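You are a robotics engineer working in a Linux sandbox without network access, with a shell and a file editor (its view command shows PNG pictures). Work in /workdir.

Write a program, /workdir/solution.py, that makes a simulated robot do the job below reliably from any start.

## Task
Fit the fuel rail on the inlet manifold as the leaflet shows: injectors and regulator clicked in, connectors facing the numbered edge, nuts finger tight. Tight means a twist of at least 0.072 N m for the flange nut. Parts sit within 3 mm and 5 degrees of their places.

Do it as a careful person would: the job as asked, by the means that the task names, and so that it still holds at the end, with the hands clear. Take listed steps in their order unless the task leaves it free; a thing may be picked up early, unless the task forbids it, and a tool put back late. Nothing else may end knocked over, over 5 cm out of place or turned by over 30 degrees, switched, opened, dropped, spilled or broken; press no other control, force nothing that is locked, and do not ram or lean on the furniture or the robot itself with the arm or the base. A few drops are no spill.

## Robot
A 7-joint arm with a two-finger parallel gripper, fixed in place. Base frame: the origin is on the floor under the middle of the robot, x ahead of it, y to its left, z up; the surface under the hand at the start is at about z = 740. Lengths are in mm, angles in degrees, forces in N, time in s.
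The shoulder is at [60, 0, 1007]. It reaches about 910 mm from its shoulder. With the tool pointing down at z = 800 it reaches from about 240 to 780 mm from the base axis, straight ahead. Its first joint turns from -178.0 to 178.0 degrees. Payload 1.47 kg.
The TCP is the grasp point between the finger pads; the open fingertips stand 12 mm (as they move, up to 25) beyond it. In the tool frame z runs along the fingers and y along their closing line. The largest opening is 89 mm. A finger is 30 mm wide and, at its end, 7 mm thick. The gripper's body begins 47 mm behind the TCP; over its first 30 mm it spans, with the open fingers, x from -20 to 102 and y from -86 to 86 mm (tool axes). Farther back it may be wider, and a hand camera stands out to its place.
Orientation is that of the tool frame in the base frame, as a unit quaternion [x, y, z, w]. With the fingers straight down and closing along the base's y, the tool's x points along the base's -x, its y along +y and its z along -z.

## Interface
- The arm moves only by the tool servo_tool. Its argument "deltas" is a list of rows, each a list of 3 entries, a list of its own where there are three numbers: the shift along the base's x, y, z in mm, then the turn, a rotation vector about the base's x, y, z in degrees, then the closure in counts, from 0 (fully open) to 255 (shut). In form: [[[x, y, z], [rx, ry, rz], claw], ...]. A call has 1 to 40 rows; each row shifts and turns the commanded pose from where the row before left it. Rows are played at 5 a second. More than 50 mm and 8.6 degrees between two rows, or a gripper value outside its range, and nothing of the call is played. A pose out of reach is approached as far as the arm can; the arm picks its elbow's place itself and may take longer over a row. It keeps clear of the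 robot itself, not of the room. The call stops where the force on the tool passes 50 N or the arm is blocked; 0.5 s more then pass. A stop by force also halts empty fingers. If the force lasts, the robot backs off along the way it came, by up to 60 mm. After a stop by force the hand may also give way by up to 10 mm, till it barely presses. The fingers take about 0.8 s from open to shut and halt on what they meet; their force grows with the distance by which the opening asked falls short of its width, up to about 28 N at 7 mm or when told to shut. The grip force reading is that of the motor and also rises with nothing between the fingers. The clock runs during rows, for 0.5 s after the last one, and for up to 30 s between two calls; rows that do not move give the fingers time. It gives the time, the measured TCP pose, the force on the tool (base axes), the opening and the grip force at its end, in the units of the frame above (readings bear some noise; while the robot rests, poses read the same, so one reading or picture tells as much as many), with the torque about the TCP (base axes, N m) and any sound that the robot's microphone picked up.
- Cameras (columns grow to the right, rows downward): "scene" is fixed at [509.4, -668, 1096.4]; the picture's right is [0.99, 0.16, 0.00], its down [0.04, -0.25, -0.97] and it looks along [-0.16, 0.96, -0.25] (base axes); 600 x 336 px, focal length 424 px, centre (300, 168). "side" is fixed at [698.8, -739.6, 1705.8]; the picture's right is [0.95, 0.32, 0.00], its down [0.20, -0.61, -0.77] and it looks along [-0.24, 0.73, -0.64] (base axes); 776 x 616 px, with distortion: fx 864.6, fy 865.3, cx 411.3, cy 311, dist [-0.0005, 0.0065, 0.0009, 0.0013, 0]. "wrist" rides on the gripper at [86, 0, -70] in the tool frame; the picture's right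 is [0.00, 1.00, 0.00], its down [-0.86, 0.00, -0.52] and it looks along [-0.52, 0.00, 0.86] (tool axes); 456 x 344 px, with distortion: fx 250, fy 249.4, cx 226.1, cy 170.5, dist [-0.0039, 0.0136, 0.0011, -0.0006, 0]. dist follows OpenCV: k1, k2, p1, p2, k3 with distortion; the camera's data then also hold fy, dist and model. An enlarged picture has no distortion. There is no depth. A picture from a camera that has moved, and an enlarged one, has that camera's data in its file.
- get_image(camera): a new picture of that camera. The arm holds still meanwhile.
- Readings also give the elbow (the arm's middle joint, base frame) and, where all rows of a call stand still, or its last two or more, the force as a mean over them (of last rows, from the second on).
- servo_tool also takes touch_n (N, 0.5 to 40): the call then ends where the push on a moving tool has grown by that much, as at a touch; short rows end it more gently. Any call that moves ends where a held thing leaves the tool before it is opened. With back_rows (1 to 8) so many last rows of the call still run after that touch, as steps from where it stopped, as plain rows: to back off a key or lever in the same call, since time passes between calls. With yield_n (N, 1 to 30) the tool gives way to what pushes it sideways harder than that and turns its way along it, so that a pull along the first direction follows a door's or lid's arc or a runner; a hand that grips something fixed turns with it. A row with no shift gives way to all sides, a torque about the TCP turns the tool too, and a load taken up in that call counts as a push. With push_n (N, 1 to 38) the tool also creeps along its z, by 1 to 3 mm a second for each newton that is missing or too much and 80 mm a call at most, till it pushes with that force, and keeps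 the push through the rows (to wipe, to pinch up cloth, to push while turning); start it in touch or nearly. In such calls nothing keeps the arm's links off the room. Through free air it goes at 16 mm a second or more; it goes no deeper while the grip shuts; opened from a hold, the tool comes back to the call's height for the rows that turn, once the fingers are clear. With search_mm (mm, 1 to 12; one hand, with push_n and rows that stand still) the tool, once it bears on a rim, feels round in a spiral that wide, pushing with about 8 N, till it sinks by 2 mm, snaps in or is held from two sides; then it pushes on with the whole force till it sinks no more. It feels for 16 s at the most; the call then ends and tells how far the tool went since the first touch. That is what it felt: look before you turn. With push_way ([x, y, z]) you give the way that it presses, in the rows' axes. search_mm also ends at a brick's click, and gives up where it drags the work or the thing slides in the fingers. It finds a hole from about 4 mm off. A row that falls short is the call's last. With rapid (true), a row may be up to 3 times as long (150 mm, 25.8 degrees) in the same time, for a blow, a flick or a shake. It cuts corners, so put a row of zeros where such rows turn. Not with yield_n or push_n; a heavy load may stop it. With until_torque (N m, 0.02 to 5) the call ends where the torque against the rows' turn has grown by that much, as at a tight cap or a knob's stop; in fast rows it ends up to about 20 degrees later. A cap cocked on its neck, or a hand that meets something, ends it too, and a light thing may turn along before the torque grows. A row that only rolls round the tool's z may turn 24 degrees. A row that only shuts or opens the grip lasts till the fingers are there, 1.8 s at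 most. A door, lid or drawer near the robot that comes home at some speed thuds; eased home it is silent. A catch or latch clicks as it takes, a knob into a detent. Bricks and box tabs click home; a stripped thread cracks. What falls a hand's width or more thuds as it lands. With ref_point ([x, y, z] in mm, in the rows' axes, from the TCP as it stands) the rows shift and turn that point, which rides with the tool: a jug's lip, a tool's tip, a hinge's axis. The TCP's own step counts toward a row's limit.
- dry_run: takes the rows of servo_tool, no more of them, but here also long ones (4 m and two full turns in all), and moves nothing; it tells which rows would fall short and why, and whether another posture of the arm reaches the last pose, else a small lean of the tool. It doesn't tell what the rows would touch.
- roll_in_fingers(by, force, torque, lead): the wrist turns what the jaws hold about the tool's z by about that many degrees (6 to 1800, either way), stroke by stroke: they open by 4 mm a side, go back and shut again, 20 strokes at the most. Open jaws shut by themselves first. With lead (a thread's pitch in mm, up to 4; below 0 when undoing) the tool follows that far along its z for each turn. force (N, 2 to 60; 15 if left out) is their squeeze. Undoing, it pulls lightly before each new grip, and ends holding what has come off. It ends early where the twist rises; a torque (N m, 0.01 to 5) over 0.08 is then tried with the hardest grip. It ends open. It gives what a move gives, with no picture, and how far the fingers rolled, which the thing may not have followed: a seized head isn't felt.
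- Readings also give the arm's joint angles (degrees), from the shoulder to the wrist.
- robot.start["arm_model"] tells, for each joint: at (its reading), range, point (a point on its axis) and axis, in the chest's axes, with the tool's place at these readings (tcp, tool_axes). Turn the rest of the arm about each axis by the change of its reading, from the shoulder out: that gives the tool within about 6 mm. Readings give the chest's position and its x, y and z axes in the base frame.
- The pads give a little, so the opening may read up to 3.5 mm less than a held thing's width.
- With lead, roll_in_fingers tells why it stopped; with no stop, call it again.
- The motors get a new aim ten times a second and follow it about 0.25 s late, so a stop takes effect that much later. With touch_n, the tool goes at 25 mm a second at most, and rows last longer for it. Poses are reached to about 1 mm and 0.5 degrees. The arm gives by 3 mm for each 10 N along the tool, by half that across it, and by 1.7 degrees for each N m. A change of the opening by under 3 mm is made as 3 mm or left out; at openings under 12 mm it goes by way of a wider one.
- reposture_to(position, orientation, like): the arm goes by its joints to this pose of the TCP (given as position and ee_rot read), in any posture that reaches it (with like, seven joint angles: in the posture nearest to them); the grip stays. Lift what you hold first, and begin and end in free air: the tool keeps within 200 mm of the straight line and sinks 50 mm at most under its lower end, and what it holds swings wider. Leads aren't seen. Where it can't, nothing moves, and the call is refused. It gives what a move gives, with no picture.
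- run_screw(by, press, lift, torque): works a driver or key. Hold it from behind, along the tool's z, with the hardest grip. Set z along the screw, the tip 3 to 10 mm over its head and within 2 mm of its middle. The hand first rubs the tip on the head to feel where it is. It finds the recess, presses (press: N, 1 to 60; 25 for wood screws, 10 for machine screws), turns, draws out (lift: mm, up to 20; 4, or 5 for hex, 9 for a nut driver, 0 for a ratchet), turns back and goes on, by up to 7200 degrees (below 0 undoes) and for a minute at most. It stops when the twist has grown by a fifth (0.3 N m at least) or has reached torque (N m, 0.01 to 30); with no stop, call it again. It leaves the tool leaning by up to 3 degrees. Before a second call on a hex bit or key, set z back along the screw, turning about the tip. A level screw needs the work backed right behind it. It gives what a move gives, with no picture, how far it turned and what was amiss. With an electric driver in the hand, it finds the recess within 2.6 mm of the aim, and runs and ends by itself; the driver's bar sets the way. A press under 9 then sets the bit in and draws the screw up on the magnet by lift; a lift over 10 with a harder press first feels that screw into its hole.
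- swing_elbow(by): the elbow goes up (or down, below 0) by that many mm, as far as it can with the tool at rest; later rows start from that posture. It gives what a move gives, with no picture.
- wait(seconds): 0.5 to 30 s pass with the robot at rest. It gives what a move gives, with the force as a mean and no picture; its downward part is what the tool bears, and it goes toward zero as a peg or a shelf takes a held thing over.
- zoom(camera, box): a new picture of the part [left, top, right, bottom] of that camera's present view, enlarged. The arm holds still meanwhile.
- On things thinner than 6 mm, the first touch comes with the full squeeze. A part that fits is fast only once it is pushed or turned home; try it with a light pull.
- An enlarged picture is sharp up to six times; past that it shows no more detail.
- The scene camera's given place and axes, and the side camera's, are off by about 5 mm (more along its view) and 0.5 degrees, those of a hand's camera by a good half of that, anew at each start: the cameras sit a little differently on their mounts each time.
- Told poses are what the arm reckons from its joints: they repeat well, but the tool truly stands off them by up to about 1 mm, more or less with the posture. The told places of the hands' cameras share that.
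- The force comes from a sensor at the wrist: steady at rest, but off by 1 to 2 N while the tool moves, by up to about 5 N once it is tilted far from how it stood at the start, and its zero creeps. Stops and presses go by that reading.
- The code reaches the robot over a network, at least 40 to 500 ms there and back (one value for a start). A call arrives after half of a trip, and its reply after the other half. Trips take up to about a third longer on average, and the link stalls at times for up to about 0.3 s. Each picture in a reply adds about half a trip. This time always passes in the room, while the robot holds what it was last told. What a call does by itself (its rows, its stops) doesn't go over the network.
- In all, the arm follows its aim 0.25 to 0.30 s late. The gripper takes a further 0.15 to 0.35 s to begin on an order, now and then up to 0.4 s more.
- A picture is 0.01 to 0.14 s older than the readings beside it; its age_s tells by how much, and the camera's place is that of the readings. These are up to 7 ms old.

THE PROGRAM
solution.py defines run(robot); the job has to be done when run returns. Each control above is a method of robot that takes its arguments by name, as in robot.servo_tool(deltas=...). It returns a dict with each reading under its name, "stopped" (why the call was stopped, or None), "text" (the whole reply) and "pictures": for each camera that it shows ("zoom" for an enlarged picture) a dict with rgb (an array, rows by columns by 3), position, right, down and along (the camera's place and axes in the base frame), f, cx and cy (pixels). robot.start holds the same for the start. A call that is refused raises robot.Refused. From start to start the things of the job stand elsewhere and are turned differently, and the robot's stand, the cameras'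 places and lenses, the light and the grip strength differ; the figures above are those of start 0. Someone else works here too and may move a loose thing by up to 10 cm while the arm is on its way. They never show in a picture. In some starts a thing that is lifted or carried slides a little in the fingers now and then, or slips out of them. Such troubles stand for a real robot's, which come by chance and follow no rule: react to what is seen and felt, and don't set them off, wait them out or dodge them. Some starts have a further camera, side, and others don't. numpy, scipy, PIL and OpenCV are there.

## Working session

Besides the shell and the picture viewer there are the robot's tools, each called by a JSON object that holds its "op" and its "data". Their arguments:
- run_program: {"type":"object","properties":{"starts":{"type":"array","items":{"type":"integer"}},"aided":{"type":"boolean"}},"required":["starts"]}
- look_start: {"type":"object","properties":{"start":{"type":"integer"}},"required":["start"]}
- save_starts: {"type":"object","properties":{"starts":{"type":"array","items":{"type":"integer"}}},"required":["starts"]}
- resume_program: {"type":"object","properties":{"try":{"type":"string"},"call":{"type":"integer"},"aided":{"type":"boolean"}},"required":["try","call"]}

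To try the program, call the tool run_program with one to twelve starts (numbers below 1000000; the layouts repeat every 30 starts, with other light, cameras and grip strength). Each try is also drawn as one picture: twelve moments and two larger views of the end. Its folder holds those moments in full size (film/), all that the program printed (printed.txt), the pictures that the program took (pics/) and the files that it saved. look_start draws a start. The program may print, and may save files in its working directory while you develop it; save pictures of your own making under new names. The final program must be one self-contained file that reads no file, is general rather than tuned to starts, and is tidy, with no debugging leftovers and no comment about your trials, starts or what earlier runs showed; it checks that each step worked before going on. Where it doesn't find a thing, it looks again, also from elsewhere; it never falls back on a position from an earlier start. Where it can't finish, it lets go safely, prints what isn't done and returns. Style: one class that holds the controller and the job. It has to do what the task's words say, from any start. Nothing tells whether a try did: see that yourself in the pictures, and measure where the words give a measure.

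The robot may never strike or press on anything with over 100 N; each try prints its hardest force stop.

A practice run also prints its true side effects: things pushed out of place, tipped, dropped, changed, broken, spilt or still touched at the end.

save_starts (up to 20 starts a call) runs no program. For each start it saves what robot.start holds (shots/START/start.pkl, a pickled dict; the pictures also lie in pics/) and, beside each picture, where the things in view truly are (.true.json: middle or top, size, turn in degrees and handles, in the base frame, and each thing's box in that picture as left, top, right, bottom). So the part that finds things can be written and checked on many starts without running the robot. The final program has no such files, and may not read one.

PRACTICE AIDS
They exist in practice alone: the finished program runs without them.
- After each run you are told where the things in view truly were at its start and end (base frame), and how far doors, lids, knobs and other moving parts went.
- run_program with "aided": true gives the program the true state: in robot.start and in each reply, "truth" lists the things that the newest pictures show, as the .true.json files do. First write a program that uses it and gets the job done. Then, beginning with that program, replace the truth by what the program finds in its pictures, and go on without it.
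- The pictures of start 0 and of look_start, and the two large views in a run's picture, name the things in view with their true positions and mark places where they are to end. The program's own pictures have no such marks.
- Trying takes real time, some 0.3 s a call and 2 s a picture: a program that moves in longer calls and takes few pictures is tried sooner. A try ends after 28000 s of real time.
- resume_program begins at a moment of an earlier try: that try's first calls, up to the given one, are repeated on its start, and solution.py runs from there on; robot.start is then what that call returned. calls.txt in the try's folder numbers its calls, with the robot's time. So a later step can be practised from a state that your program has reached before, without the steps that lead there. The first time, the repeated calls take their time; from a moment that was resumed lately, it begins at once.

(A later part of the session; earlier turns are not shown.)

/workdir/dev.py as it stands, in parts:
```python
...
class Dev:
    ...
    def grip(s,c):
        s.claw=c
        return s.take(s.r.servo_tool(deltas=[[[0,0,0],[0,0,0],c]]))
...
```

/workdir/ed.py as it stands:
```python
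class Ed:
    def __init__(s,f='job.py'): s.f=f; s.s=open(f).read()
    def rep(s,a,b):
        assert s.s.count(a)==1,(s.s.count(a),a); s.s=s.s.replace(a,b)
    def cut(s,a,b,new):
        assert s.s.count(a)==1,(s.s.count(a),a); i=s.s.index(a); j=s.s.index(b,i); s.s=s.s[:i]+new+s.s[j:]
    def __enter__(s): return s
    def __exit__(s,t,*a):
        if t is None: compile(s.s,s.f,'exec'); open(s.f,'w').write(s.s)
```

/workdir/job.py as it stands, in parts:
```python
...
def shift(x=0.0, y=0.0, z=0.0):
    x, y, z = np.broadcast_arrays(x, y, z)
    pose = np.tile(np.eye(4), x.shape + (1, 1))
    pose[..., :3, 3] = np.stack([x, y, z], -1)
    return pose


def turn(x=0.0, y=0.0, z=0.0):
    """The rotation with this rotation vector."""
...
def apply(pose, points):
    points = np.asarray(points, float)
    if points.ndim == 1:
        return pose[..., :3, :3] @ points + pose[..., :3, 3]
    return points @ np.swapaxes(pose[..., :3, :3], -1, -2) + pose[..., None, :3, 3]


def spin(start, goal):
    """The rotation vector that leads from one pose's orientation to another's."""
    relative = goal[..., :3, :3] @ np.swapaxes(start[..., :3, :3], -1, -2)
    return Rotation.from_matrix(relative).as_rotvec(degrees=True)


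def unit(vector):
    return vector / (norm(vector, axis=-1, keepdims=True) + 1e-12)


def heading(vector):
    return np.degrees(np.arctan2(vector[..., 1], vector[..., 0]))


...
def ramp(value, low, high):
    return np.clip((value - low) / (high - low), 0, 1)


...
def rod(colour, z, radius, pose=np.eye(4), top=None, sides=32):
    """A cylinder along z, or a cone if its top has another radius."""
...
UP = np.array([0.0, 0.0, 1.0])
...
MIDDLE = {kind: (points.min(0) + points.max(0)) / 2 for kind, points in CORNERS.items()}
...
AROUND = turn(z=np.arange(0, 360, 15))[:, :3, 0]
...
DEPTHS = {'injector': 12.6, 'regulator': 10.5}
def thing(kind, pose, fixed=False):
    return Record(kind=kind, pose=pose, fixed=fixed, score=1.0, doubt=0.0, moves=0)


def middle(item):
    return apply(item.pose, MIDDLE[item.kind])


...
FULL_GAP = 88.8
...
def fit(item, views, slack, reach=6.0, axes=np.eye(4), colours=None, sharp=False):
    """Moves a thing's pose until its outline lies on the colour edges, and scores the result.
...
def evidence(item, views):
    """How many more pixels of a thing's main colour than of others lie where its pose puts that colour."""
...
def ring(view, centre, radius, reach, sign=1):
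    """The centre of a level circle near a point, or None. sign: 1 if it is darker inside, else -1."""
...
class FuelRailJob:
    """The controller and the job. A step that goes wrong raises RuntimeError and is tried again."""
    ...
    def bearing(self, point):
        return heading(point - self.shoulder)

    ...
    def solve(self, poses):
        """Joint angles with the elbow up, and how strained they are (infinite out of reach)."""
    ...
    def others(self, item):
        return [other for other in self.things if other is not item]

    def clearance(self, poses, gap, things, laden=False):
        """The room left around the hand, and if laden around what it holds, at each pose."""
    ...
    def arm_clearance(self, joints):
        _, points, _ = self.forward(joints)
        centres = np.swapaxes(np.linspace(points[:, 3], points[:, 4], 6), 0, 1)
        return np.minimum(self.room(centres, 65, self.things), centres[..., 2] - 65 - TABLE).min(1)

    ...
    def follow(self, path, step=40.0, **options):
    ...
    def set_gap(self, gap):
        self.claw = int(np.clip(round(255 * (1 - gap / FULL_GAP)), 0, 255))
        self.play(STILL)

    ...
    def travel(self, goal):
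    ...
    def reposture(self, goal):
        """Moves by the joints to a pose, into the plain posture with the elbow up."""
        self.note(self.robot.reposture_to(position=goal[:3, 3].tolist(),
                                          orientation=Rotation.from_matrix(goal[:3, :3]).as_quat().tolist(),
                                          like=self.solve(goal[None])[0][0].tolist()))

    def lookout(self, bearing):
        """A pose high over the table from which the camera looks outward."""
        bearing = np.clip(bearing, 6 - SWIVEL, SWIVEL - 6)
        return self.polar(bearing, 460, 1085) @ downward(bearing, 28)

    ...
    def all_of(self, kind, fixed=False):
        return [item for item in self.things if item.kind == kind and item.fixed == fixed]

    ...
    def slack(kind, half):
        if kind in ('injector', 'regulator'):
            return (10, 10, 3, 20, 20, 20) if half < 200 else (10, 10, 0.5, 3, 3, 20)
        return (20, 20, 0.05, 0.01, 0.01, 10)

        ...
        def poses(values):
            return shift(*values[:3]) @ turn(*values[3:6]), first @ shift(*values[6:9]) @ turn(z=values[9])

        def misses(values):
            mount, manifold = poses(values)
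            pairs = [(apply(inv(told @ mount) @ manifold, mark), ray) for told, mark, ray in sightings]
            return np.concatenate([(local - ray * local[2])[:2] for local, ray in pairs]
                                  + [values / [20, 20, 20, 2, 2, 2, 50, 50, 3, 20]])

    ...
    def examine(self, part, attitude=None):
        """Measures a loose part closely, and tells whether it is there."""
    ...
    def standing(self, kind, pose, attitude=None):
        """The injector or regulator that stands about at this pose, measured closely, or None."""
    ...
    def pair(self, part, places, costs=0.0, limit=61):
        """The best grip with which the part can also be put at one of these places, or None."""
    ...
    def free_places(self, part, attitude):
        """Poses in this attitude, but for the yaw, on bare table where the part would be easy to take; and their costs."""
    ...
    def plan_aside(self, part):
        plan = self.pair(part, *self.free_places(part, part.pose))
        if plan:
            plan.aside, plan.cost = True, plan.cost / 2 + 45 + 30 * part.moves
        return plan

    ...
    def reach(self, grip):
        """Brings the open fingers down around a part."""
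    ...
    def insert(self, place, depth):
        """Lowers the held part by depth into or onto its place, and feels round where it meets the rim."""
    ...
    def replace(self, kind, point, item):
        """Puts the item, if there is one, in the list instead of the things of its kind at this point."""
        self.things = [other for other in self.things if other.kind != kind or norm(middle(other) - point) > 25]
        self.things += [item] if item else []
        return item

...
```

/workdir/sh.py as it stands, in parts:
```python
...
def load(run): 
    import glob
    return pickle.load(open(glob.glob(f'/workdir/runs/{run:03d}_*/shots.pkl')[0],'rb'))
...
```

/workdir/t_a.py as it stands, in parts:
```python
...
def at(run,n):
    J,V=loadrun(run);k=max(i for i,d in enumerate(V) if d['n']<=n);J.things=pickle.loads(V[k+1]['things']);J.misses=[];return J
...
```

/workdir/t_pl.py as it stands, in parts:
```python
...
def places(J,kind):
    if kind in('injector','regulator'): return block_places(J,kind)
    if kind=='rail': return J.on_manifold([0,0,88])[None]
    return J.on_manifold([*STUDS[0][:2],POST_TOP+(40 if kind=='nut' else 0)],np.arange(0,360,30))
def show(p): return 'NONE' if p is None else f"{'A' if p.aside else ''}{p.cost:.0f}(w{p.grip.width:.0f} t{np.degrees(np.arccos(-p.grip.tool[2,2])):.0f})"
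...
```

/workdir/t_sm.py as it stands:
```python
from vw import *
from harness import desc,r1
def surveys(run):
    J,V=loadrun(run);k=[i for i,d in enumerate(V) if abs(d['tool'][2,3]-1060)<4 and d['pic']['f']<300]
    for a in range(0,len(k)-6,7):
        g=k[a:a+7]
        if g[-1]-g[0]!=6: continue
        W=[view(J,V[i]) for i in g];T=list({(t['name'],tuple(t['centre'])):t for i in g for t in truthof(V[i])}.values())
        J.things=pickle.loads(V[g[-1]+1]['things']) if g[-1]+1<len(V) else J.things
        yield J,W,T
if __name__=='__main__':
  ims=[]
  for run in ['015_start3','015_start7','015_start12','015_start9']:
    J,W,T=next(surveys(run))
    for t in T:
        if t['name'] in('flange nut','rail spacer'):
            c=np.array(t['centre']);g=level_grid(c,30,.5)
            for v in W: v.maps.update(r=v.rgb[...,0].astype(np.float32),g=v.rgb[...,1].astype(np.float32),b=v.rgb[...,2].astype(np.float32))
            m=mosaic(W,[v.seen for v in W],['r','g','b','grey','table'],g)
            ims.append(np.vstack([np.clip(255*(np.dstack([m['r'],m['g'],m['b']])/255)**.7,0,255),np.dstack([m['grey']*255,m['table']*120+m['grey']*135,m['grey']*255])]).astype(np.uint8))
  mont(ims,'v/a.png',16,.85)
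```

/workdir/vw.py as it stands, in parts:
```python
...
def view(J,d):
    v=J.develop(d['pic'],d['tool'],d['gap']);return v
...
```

View /workdir/v/a.png

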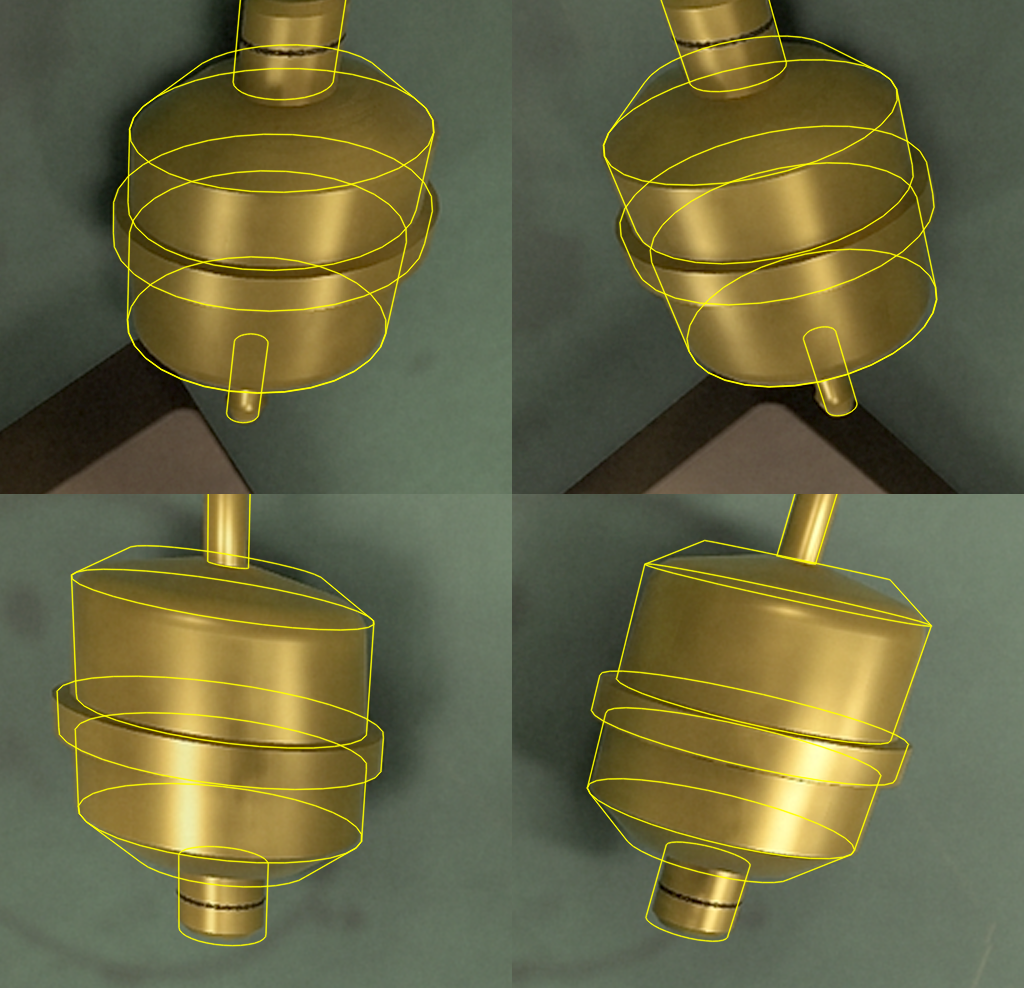

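```bash
cd /workdir; python3 - <<'E'
from ed import Ed
with Ed() as e:
    e.cut("""        rod('gold', (0, 10.5), 6.1)""","""    'spacer': [rod""","""        rod('gold', (0, 11), 6.1), rod('gold', (11, 16), 6.5, top=18.8), rod('gold', (16, 26), 18.8),
        rod('gold', (26, 30.5), 21), rod('gold', (30.5, 43), 18.7), rod('gold', (43, 45), 18.7, top=16),
        rod('gold', (45, 48.5), 16, top=3), rod('gold', (48.5, 61.5), 2.5)],
""")
    e.rep("rests=[turn(y=tilt) for tilt in (90, 51, 133)]","rests=[turn(y=tilt) for tilt in (90, 51, 133, 0, 180)]")
    e.rep("""        if best is None:
            return False
""","""        if best is None:
            return False
        if best.kind == 'regulator':
            turned = best.pose @ shift(z=59.5) @ turn(*180 * unit(best.pose[2, [1, 0, 2]] * [1, -1, 0] + [1e-6, 0, 0]))
            best = max(best, fit(thing(best.kind, turned), views, self.slack(best.kind, 0)), key=lambda guess: evidence(guess, views))
""")
E
cat > t_reg.py <<'E'
from t_pl import *
O=[o for o in pickle.load(open('v/reg.pkl','rb')) if o['kind']=='regulator'];J=FuelRailJob.__new__(FuelRailJob);out=[]
for o in O:
    J.mount,J.table,J.bench=o['mount'],o['table'],o['bench'];J.things=pickle.loads(o['D'][0]['things']);W=[view(J,d) for d in o['D']];t=o['t']
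    J.look=lambda *a,**k:W;J.set_gap=lambda g:0
    if o['what']=='examine':
        J.things=[x for x in J.things if x.kind!='regulator']
        p=thing('regulator',shift(*o['c']-MIDDLE['regulator']));ok=J.examine(p)
        tilt=np.degrees(np.arccos(p.pose[2,2]))
        out.append(f"{o['run']}:{o['n']} {'' if ok else 'NO '}"+(f"t{t['tilt']}/{tilt:.0f} d{norm((middle(p)-t['centre'])[:2]):.1f} s{p.score:.2f}" if t else 'none'))
    else:
        P=shift(*o['c']-MIDDLE['regulator']);p=J.standing('regulator',P)
        top=apply(p.pose if p else P,(0,0,61.5))
        out.append(f"S t{t['tilt']} {p and round(p.score,2)} "+''.join('-' if ring(v,top,2.3,2,s) is None else '+' for v in W for s in(1,-1)))
print('; '.join(out))
E
python3 t_reg.py
```

```text
0180:921 t90/90 d0.8 s0.81; S t0 0.83 ++++; S t0 0.86 ---+; 0185:945 t90/90 d1.0 s0.79; 0185:1037 t77/75 d0.8 s0.85; 0185:1054 t77/76 d1.0 s0.84; S t0 0.8 +++-; S t0 0.87 -+-+; 0200:126 t90/90 d0.7 s0.82; 02012:133 t90/90 d0.3 s0.82; 0203:135 t90/90 d0.9 s0.82; 0207:122 t90/90 d0.7 s0.81; 0210:125 t90/90 d0.7 s0.82; 0210:862 t95/99 d0.9 s0.80; 0210:903 t105/107 d0.5 s0.81; S t0 0.78 -++-; S t0 0.84 -+--; 02112:142 t90/90 d0.8 s0.78; 0213:124 t90/90 d0.9 s0.80; 0217:131 t90/90 d0.9 s0.81; 0217:1633 t123/131 d0.4 s0.81; 0217:1668 t120/127 d0.2 s0.83; 0217:1719 t90/90 d0.4 s0.82; 0217:1759 t90/90 d0.5 s0.80; 0217:1794 t77/75 d1.0 s0.85; S t95 None ---+; S t95 None -+-+; S t0 0.82 -+--; S t0 0.85 ---+; 02260:840 t90/90 d1.1 s0.80; 02260:914 t95/95 d0.6 s0.84; 02260:952 t105/108 d0.8 s0.83; 02260:987 t77/76 d0.6 s0.83; 02260:992 t77/76 d0.6 s0.82; 02260:1007 t77/77 d0.2 s0.81; S t163 0.7 ---+; S t0 0.82 +--+; S t0 0.86 -+--; 02262:481 t90/90 d0.4 s0.83; 02262:496 t90/90 d0.4 s0.81; S t0 0.87 -++-; S t0 0.84 ---+; 02263:581 t90/90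 d0.3 s0.83; 02263:637 t49/44 d0.5 s0.86; 02263:683 t50/47 d0.7 s0.86; S t0 0.83 -+--; S t0 0.82 -+--; S t0 0.85 -+-+; 02264:578 t90/90 d0.9 s0.83; S t0 0.83 ++-+; S t0 0.86 -+-+; 02265:449 t90/90 d1.2 s0.82; 02265:465 t90/90 d0.4 s0.82; S t0 0.83 -++-; S t0 0.86 -+-+; 02266:492 t90/90 d0.5 s0.81; 02266:507 t90/90 d0.9 s0.82; S t0 0.83 ---+; S t0 0.87 -+--; 02267:450 t104/108 d0.7 s0.82; 02267:465 t104/107 d0.5 s0.80; 02267:482 t104/109 d0.6 s0.81; S t0 0.81 ++-+; S t0 0.84 ---+; 02269:485 t90/90 d0.8 s0.82; 02269:501 t90/90 d1.9 s0.85; S t0 0.78 ---+; S t0 0.87 -+--
```

```bash
cd /workdir; python3 - <<'E'
from ed import Ed
with Ed() as e:
    e.rep("""            turned = best.pose @ shift(z=59.5) @ turn(*180 * unit(best.pose[2, [1, 0, 2]] * [1, -1, 0] + [1e-6, 0, 0]))
            best = max(best, fit(thing(best.kind, turned), views, self.slack(best.kind, 0)), key=lambda guess: evidence(guess, views))
""","""            reverse = thing(best.kind, best.pose @ shift(z=59.5) @ turn(x=180))
            best = max(best, fit(reverse, views, self.slack(best.kind, 0)), key=lambda guess: evidence(guess, views))
""")
    e.rep("sharp=True).score > 0.68:","sharp=True).score > 0.7:")
    # way in
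    e.cut("    def rate(self, poses, gap","    # ------------------------------------------------------------ moving",'''    def way_out(self, tools, gap, things, aslant=False):
        """For each pose, the shift to where the hand stands free, and the least room on that way.

        The way leads straight up or, if aslant and there is more room so, back along the fingers.
        """
        shifts, rooms = np.zeros((len(tools), 3)), np.zeros(len(tools))
        for ways in (np.tile(UP, (len(tools), 1)), -tools[:, :3, 2])[:1 + aslant]:
            between_pads = abs((ways * tools[:, :3, 1]).sum(1)) < 0.2
            going = np.flatnonzero((rooms < 8) & (between_pads | (not aslant)))
            lengths, least = np.zeros((2, len(tools)))
            least[going] = 30
            for length in (8, 18, 30, 42, 60, 80, 105):
                room = self.clearance(shift(*length * ways[going].T) @ tools[going], gap, things)
                lengths[going], least[going] = length, np.minimum(least[going], room)
                going = going[(room > rooms[going]) & ((length < 40) | (room < 14))]
                if not len(going):
                    break
            better = least > rooms
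            shifts[better], rooms[better] = (ways * lengths[:, None])[better], least[better]
        return shifts, rooms

    def rate(self, poses, gap, things, costs=0.0, most=40, enter=None):
        """What each pose costs for tight room and strain. The cheapest are judged, the rest cost infinity.

        enter: the hand must also be free to come to it, 'straight' from above or 'aslant'.
        """
        costs, rated = costs + np.zeros(len(poses)), np.full(len(poses), np.inf)
        wanted = np.flatnonzero(np.isfinite(costs))
        room = self.clearance(poses[wanted], gap, things)
        costs[wanted] += np.where(room > 0.5, 12 * ramp(room, 6, 0.5) + 2 * ramp(room, 20, 6), np.inf)
        order = np.argsort(costs)[:np.isfinite(costs).sum()]
        for first in range(0, len(order), 100):
            batch = order[first:first + 100]
            joints, strain = self.solve(poses[batch])
            rated[batch] = np.where(self.arm_clearance(joints) > 10, costs[batch] + strain, np.inf)
            batch = batch[np.isfinite(rated[batch])]
            if enter and len(batch):
                shifts, room = self.way_out(poses[batch], gap, things, enter == 'aslant')
                free = (room > 1) & np.isfinite(self.solve(shift(*shifts.T) @ poses[batch])[1])
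                rated[batch] += np.where(free, 3 * ramp(room, 10, 5) + 12 * ramp(room, 5, 1), np.inf)
            if np.isfinite(rated).sum() >= most:
                break
        return rated

''')
    e.rep("costs + extra, 200, 40)","costs + extra, 200, 'aslant')")
    e.rep("self.others(part), costs, 10, 45)\n            if np","self.others(part), costs, 10, 'straight')\n            if np")
    e.rep("self.others(part), costs, 10, 45)\n        return","self.others(part), costs, 10, 'straight')\n        return")
    e.rep("""(0, -5, 5, -9, 9), (3.5, 4.5, 6, 9, 13)))).T""","""(0, -5, 5, -9, 9, -12, 12), (2.7, 3.5, 4.5, 6, 9, 13)))).T""")
    e.rep("8 * ramp(np.minimum(depth, 15 - abs(across)), 7, 3)","10 * ramp(np.minimum(depth, 15 - abs(across)), 7, 2)")
    e.rep("((0, 0, 54), AROUND, 12, 14)]","((0, 0, 56), AROUND, 12, 14)]")
    e.rep("""                costs += 10 * (norm((tools - miss)[:, :3, 3], axis=1) < 10) * (norm(spin(tools, miss), axis=1) < 20)
            for spare, extra in ((14, 0), (7, 5)):
                rated = self.rate(tools, min(width + spare, FULL_GAP), self.others(part), costs + extra, 200, 'aslant')
                choices += [Record(tool=tools[i], width=width, gap=width + spare, cost=rated[i])
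""","""                alike = abs(tools[:, :3, 1] @ miss[:3, 1]) * (tools[:, :3, 2] @ miss[:3, 2])
                costs += 10 * (norm((tools - miss)[:, :3, 3], axis=1) < 25) * ramp(alike, 0.85, 1)
            for spare, extra in ((14, 0), (7, 5)):
                rated = self.rate(tools, width + spare, self.others(part), costs + extra, 200, 'aslant')
                choices += [Record(tool=tools[i], width=width, gap=width + spare, cost=rated[i])
""")
    e.rep("""        costs += 10 * ramp(abs(bearing), 65, 85)
""","""        costs += 10 * ramp(abs(bearing), 65, 85) + 15 * part.moves * ramp(norm(points.mean(1) - middle(part), axis=1), 150, 50)
""")
    e.cut("    def plan_aside(self, part):","    def plan_righting",'''    def plan_aside(self, part):
        """How to lay a part where it is easy to take; an injector or the regulator flat on its side, if that can be."""
        attitudes = [part.pose]
        if part.kind in DEPTHS:
            roll = -heading(-part.pose[2, :2])
            attitudes.insert(0, turn(y=90) @ turn(z=180 * round(roll / 180) if part.kind == 'injector' else roll))
        for attitude in attitudes:
            plan = self.pair(part, *self.free_places(part, attitude))
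            if plan:
                plan.aside, plan.cost = True, plan.cost / 2 + 45 + 30 * part.moves
                return plan
        return None

''')
    # gap changes, reach
    e.rep('''    def lower(self, depth, force, step=1.0):''','''    def spread(self, gap):
        """Sets the empty hand's opening, and first goes up if the fingers would meet something."""
        sweep = np.linspace(self.gap, gap, int(abs(gap - self.gap) / 12) + 2)[1:]
        if abs(gap - self.gap) > 2 and min(self.clearance(self.tool[None], g, self.things)[0] for g in sweep) < 5:
            self.travel(self.lookout(self.bearing(self.tool[:3, 3])))
        self.set_gap(gap)

    def lower(self, depth, force, step=1.0):''')
    e.s=e.s.replace("self.set_gap(FULL_GAP)","self.spread(FULL_GAP)")
    e.cut("    def reach(self, grip):","        offset = apply(inv(grip.tool)",'''    def reach(self, part, grip):
        """Brings the open fingers around a part, and returns the shift that leads back out."""
        out = self.way_out(grip.tool[None], grip.gap, self.others(part), True)[0][0]
        self.spread(grip.gap)
        self.travel(shift(*out) @ grip.tool)
        stopped = self.follow([shift(*22 * unit(out)) @ grip.tool], step=10, touch_n=5)
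        if not stopped or norm((grip.tool - self.tool)[:3, 3]) < 25:
            self.follow([grip.tool], step=3, touch_n=4)
        if norm((grip.tool - self.tool)[:3, 3]) > 2.5:
            self.back_out(grip, out, 'the fingers met something beside the part')
        return out

    def back_out(self, grip, out, why):
        self.misses.append(grip.tool)
        self.set_gap(grip.gap)
        self.follow([shift(*out) @ grip.tool], step=10)
        raise RuntimeError(why)

    def take(self, part, grip):
        """Grips a part, and returns the shift that leads back out."""
        out = self.reach(part, grip)
        self.set_gap(0)
        if abs(self.gap - grip.width) > 3:
            self.back_out(grip, out, f'the fingers missed the {part.kind}')
''')
    e.rep("""        self.things = self.others(part)

    def tool_for""","""        self.things = self.others(part)
        return out

    def tool_for""")
    e.rep("""        self.take(plan.part, plan.grip)
        self.rise(40)
""","""        out = self.take(plan.part, plan.grip)
        self.rise(3)
        self.move_by(out)
""")
    e.rep("self.reach(grip)\n        left","self.reach(nut, grip)\n        left")
    e.cut("    def rise(self, height):","    def route",'''    def move_by(self, offset):
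        goal = shift(*offset) @ self.tool
        stopped = self.follow([goal], step=15)
        if stopped and 'blocked' in stopped:
            self.reposture(goal)
        elif stopped:
            raise RuntimeError(f'stopped on the way out: {stopped}')

    def rise(self, height):
        self.move_by(height * UP)

''')
    e.rep("""        self.rise(3)
        self.move_by(out)
""","""        self.move_by(out)
""")
    e.rep("""            stops += [shift(z=rise) @ end for rise in (25, 50, 90, 140, 200, 270)]
""","""            stops += [shift(z=rise) @ end for rise in (25, 50, 90, 140, 200, 270)] + [end @ shift(z=-70)]
""")
    e.rep("""            if self.tool[2, 3] < goal[2, 3] + 3:
                return
            if feel:
""","""            off = (self.tool - goal)[:3, 3]
            if off[2] > depth + 3 or norm(off[:2]) > 4:
                break
            if off[2] < 3:
                return
            if feel:
""")
    e.rep("key=lambda p: p.cost + p.part.doubt,","key=lambda p: p.cost + 2 * p.part.doubt,")
E
grep -n "def travel" -A16 job.py; cat > t_b.py <<'E'
from t_a import *
for run,n,kind in(('022_start61',320,'injector'),('022_start70',211,'injector'),('022_start71',452,'nut'),('022_start68',395,'spacer'),('022_start64',354,'spacer')):
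    J=at(run,n);p=min(J.all_of(kind),key=lambda t:t.doubt);p.moves=0;t0=time.time();pl=J.plan(p,places(J,kind))
    print(run,show(pl),f'{time.time()-t0:.0f}s',pl and (round(pl.grip.cost),r1(J.clearance(pl.grip.tool[None],pl.grip.gap,J.others(p))),[r1(x) for x in J.way_out(pl.grip.tool[None],pl.grip.gap,J.others(p),True)],r1(middle(p)),r1(pl.place[:3,3]),np.round(pl.place[2,:3],2)))
E
python3 t_b.py
```

```text
766:    def travel(self, goal):
767-        stopped = self.follow(self.route(goal), step=48)
768-        if stopped:
769-            raise RuntimeError(f'stopped on the way: {stopped}')
770-        swivel, shoulder, drift = self.reply['joint angles'][:3]
771-        if abs(drift) > (20 if abs(swivel) < 88 else 6) and not self.held:
772-            if goal[2, 3] > 1000:
773-                self.reposture(goal)
774-            elif abs(shoulder) > 12:
775-                self.note(self.robot.swing_elbow(by=150))
776-        if norm((goal - self.tool)[:3, 3]) > 5 or norm(spin(self.tool, goal)) > 3:
777-            raise RuntimeError('the arm fell short')
778-
779-    def reposture(self, goal):
780-        """Moves by the joints to a pose, into the plain posture with the elbow up."""
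781-        self.note(self.robot.reposture_to(position=goal[:3, 3].tolist(),
782-                                          orientation=Rotation.from_matrix(goal[:3, :3]).as_quat().tolist(),
022_start61 A64(w67 t22) 3s (13, [15.1], [[[0.0, 0.0, 42.0]], [23.1]], [230.4, 596.4, 750.5], [259.2, 613.0, 750.5], array([ 1., -0.,  0.]))
022_start70 A60(w12 t2) 4s (22, [10.2], [[[0.0, 0.0, 42.0]], [13.6]], [474.3, 126.7, 750.5], [623.6, 263.1, 750.5], array([1., 0., 0.]))
022_start71 A58(w14 t42) 3s (23, [5.5], [[[0.0, 0.0, 42.0]], [11.3]], [571.3, 165.0, 745.0], [501.1, 130.2, 740.0], array([0., 0., 1.]))
022_start68 A61(w19 t30) 10s (23, [4.1], [[[-26.0, -15.0, 52.0]], [5.0]], [700.7, -408.4, 750.0], [447.0, -484.3, 740.0], array([0., 0., 1.]))
022_start64 A55(w19 t15) 10s (16, [4.7], [[[13.4, -7.8, 58.0]], [8.5]], [630.6, -160.6, 750.0], [465.4, -292.7, 740.0], array([0., 0., 1.]))
```

```bash
cd /workdir; ls; wc -l job.py; cat solution.py; cat harness.py
```

```text
__pycache__
ba.py
c1.py
c2.py
cam.py
dev.py
dev_full.py
dev_mess.py
dev_mess2.py
dev_res.py
ed.py
g1.py
g2.py
g3.py
g4.py
harness.py
job.py
job_v1.py
job_v2.py
job_v3.py
job_v4.py
kin.py
lay.py
lg.sh
m1.py
mont.py
pics
runs
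sh.py
shots
solution.py
start0
t_a.py
t_b.py
t_cls.py
t_dim.py
t_edge.py
t_edge_data.py
t_fit.py
t_fit2.py
t_fit2x.py
t_fit3.py
t_ih.py
t_ih2.py
t_ih3.py
t_mess.py
t_mess2.py
t_mess3.py
t_mess4.py
t_mess5.py
t_mess6.py
t_pl.py
t_pl2.py
t_reg.py
t_reg_data.py
t_scan.py
t_see.py
t_sh.py
t_slip.py
t_sm.py
t_sm2.py
t_sp.py
t_sp_data.py
t_st.py
t_sv.py
t_tiny.py
t_tn.py
t_top.py
t_tr.py
t_ver.py
t_ver2.py
t_ver3.py
v
vw.py
1637 job.py
import sys; sys.path.insert(0,'/workdir')
from harness import *
def run(robot):
    J=make(robot); guard(J,J.run)
import sys,time,pickle,traceback,os
sys.path.insert(0,'/workdir')
import numpy as np, cv2, job
from job import *
from t_see import draw,terr,NAMES
def r1(x): return np.round(np.asarray(x,float),1).tolist()
def desc(t):
    return f"{t.kind}@{r1(middle(t))} ax{np.round(t.pose[:3,2],2).tolist()} yaw{heading(t.pose[:3,0]):.1f} m{getattr(t,'match',0):.2f} s{t.score:.2f}"
class Spy:
    def __init__(s,r): s.r=r; s.n=0; s.start=r.start; s.Refused=r.Refused; s.truth=None
    def __getattr__(s,k):
        f=getattr(s.r,k)
        def g(**kw):
            s.n+=1; o=f(**kw)
            if o.get('truth'): s.truth=o['truth']
            return o
        return g
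class Dbg(FuelRailJob):
    def log(s,*a):
        with open('log.txt','a') as f: print(f"[{s.robot.n} {s.reply['time']:.0f}s]",*a,file=f)
    def setup(s): s.views=[]; s.calls=[]; s.depth=0; s.t0=time.time()
    def develop(s,p,tool,gap):
        v=super().develop(p,tool,gap); s.views.append(dict(pic={k:p[k] for k in ('rgb','right','down','along','position','f','cx','cy')},tool=tool,gap=gap,n=s.robot.n,truth=s.robot.truth,things=pickle.dumps(s.things),held=pickle.dumps(s.held))); return v
    def note(s,r):
        s.reply=r; o=r['stopped']
        if (o and 'changed by as much' not in o and 'it sank' not in o) or r.get('heard'): s.log('   !',(o or '')[:60],r.get('heard'),[k[:30] for k in r if 'reach' in k],r['position'],'F',r['contact_force'],'gap',r['finger_gap'])
        s.calls.append((s.robot.n,{k:v for k,v in r.items() if k not in ('pictures','truth')}))
        return super().note(r)
    def travel(s,g):
        try: super().travel(g)
        finally:
            q=s.solve(s.tool[None])[0][0]; d=np.array(s.reply['joint angles'])-q
            if abs(d).max()>60: s.log('   posture',r1(s.reply['joint angles']),r1(q))
    def alltruth(s): return [t for d in s.views[-7:] if d['truth'] for t in (d['truth']['things'] if isinstance(d['truth'],dict) else d['truth'])]
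    def state(s): return {k:getattr(s,k) for k in ('things','mount','table','bench','manifold','held','claw','mirages','misses','tries','slipped_at','clicked','arm','chest','shoulder','lens')}
    def snap(s): pickle.dump(s.state(),open(f'state_{s.robot.n}.pkl','wb'))
    def dump(s):
        pickle.dump(dict(views=s.views,calls=s.calls,**s.state()),open('views.pkl','wb')); print('real',round(time.time()-s.t0),'calls',s.robot.n,'pics',len(s.views),'cpu',round(time.process_time()))
def wrap_(name,after=None,snap=False):
    if not hasattr(FuelRailJob,name): return
    def f(s,*a,**k):
        if snap: s.snap(); s.log('>>',name,*[r1(x) if isinstance(x,np.ndarray) and x.ndim==1 else x for x in a if isinstance(x,str) or (isinstance(x,np.ndarray) and x.ndim==1)])
        o=getattr(FuelRailJob,name)(s,*a,**k)
        if after: s.log(name,after(s,o,*a))
        return o
    setattr(Dbg,name,f)
wrap_('find_manifold',lambda s,o:desc(s.manifold))
wrap_('calibrate',lambda s,o:(r1(s.mount[:3,3]),np.round(spin(np.eye(4),s.mount),2).tolist(),r1(s.manifold.pose[:3,3]),r1(heading(s.manifold.pose[:3,0]))))
wrap_('survey',lambda s,o,*a:' '.join(f'{t.kind[:3]}{terr(t,s.alltruth()):.0f}'+(f'({t.doubt:.0f})' if t.doubt>1 else '') for t in s.things if not t.fixed))
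def tv(s,kind,c):
    T=s.robot.truth
    if not T: return ''
    T=[t for t in (T['things'] if isinstance(T,dict) else T) if t['name']==NAMES.get(kind,kind)]
    if not T: return 'no truth'
    t=min(T,key=lambda t:norm(c-t['centre']));return f"T{r1(t['centre']-c)} y{t['yaw']:.0f} t{t['tilt']}"
def cen(kind,P): return apply(P,(CORNERS[kind].min(0)+CORNERS[kind].max(0))/2)
wrap_('examine',lambda s,o,p,*a:f'{o} {desc(p)} {tv(s,p.kind,cen(p.kind,p.pose))}')
wrap_('standing',lambda s,o,k,P,*a:f'{o and desc(o)} {tv(s,k,cen(k,o.pose if o else P))}')
def _ih(s,o):
    P=s.tool@s.held.grip;return f'{tv(s,s.held.kind,cen(s.held.kind,P))} vs y{heading(P[:3,0]):.0f} t{np.degrees(np.arccos(min(1,P[2,2]))):.0f} #{len(s.views)-1}'
wrap_('spacer_on',lambda s,o,*a:bool(o))
wrap_('find_ring',lambda s,o,p,*a:o if o is None else r1(o-p))
wrap_('take',lambda s,o,p,g:f'{p.kind} gap {s.gap} w {g.width} cost {g.cost:.1f} z {np.round(g.tool[:3,2],2).tolist()} err {r1((s.tool-g.tool)[:3,3])}')
#wrap_('insert',lambda s,o,p,d:r1((s.tool@s.held.grip-p)[:3,3]))
wrap_('put_down',lambda s,o,p:r1((o.pose-p)[:3,3]))
for n in ('fit_injector','fit_spacer','fit_rail','fit_nut','fit_regulator'): wrap_(n,None,True)
def make(robot,state=None):
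    sp=Spy(robot)
    job.print=lambda *a:(J.log(*a),str(a[0]).startswith(' ') or print(sp.n,str(a[0]).replace('Trying again: ','').replace('the ','')[:44],end='; '))
    if state is None:
        J=Dbg.__new__(Dbg); J.setup(); J.__init__(sp)
    else:
        J=Dbg.__new__(Dbg); J.setup(); J.robot=sp; J.__dict__.update(pickle.load(open('/workdir/runs/'+state,'rb'))); [J.__dict__.setdefault(k,v) for k,v in dict(misses=[],tries=0,clicked=False,slipped_at=None).items()]
        for t in J.things: t.__dict__.setdefault('doubt',0.);t.__dict__.setdefault('moves',0)
        J.mirages=[m for m in J.mirages if not isinstance(m,tuple)]
        sp.n=int(state.split('_')[-1][:-4]); J.note(sp.wait(seconds=.5))
    return J
def guard(J,f):
    try: f()
    except Exception: J.log(traceback.format_exc());print(traceback.format_exc()[-150:])
    finally: J.dump()
```

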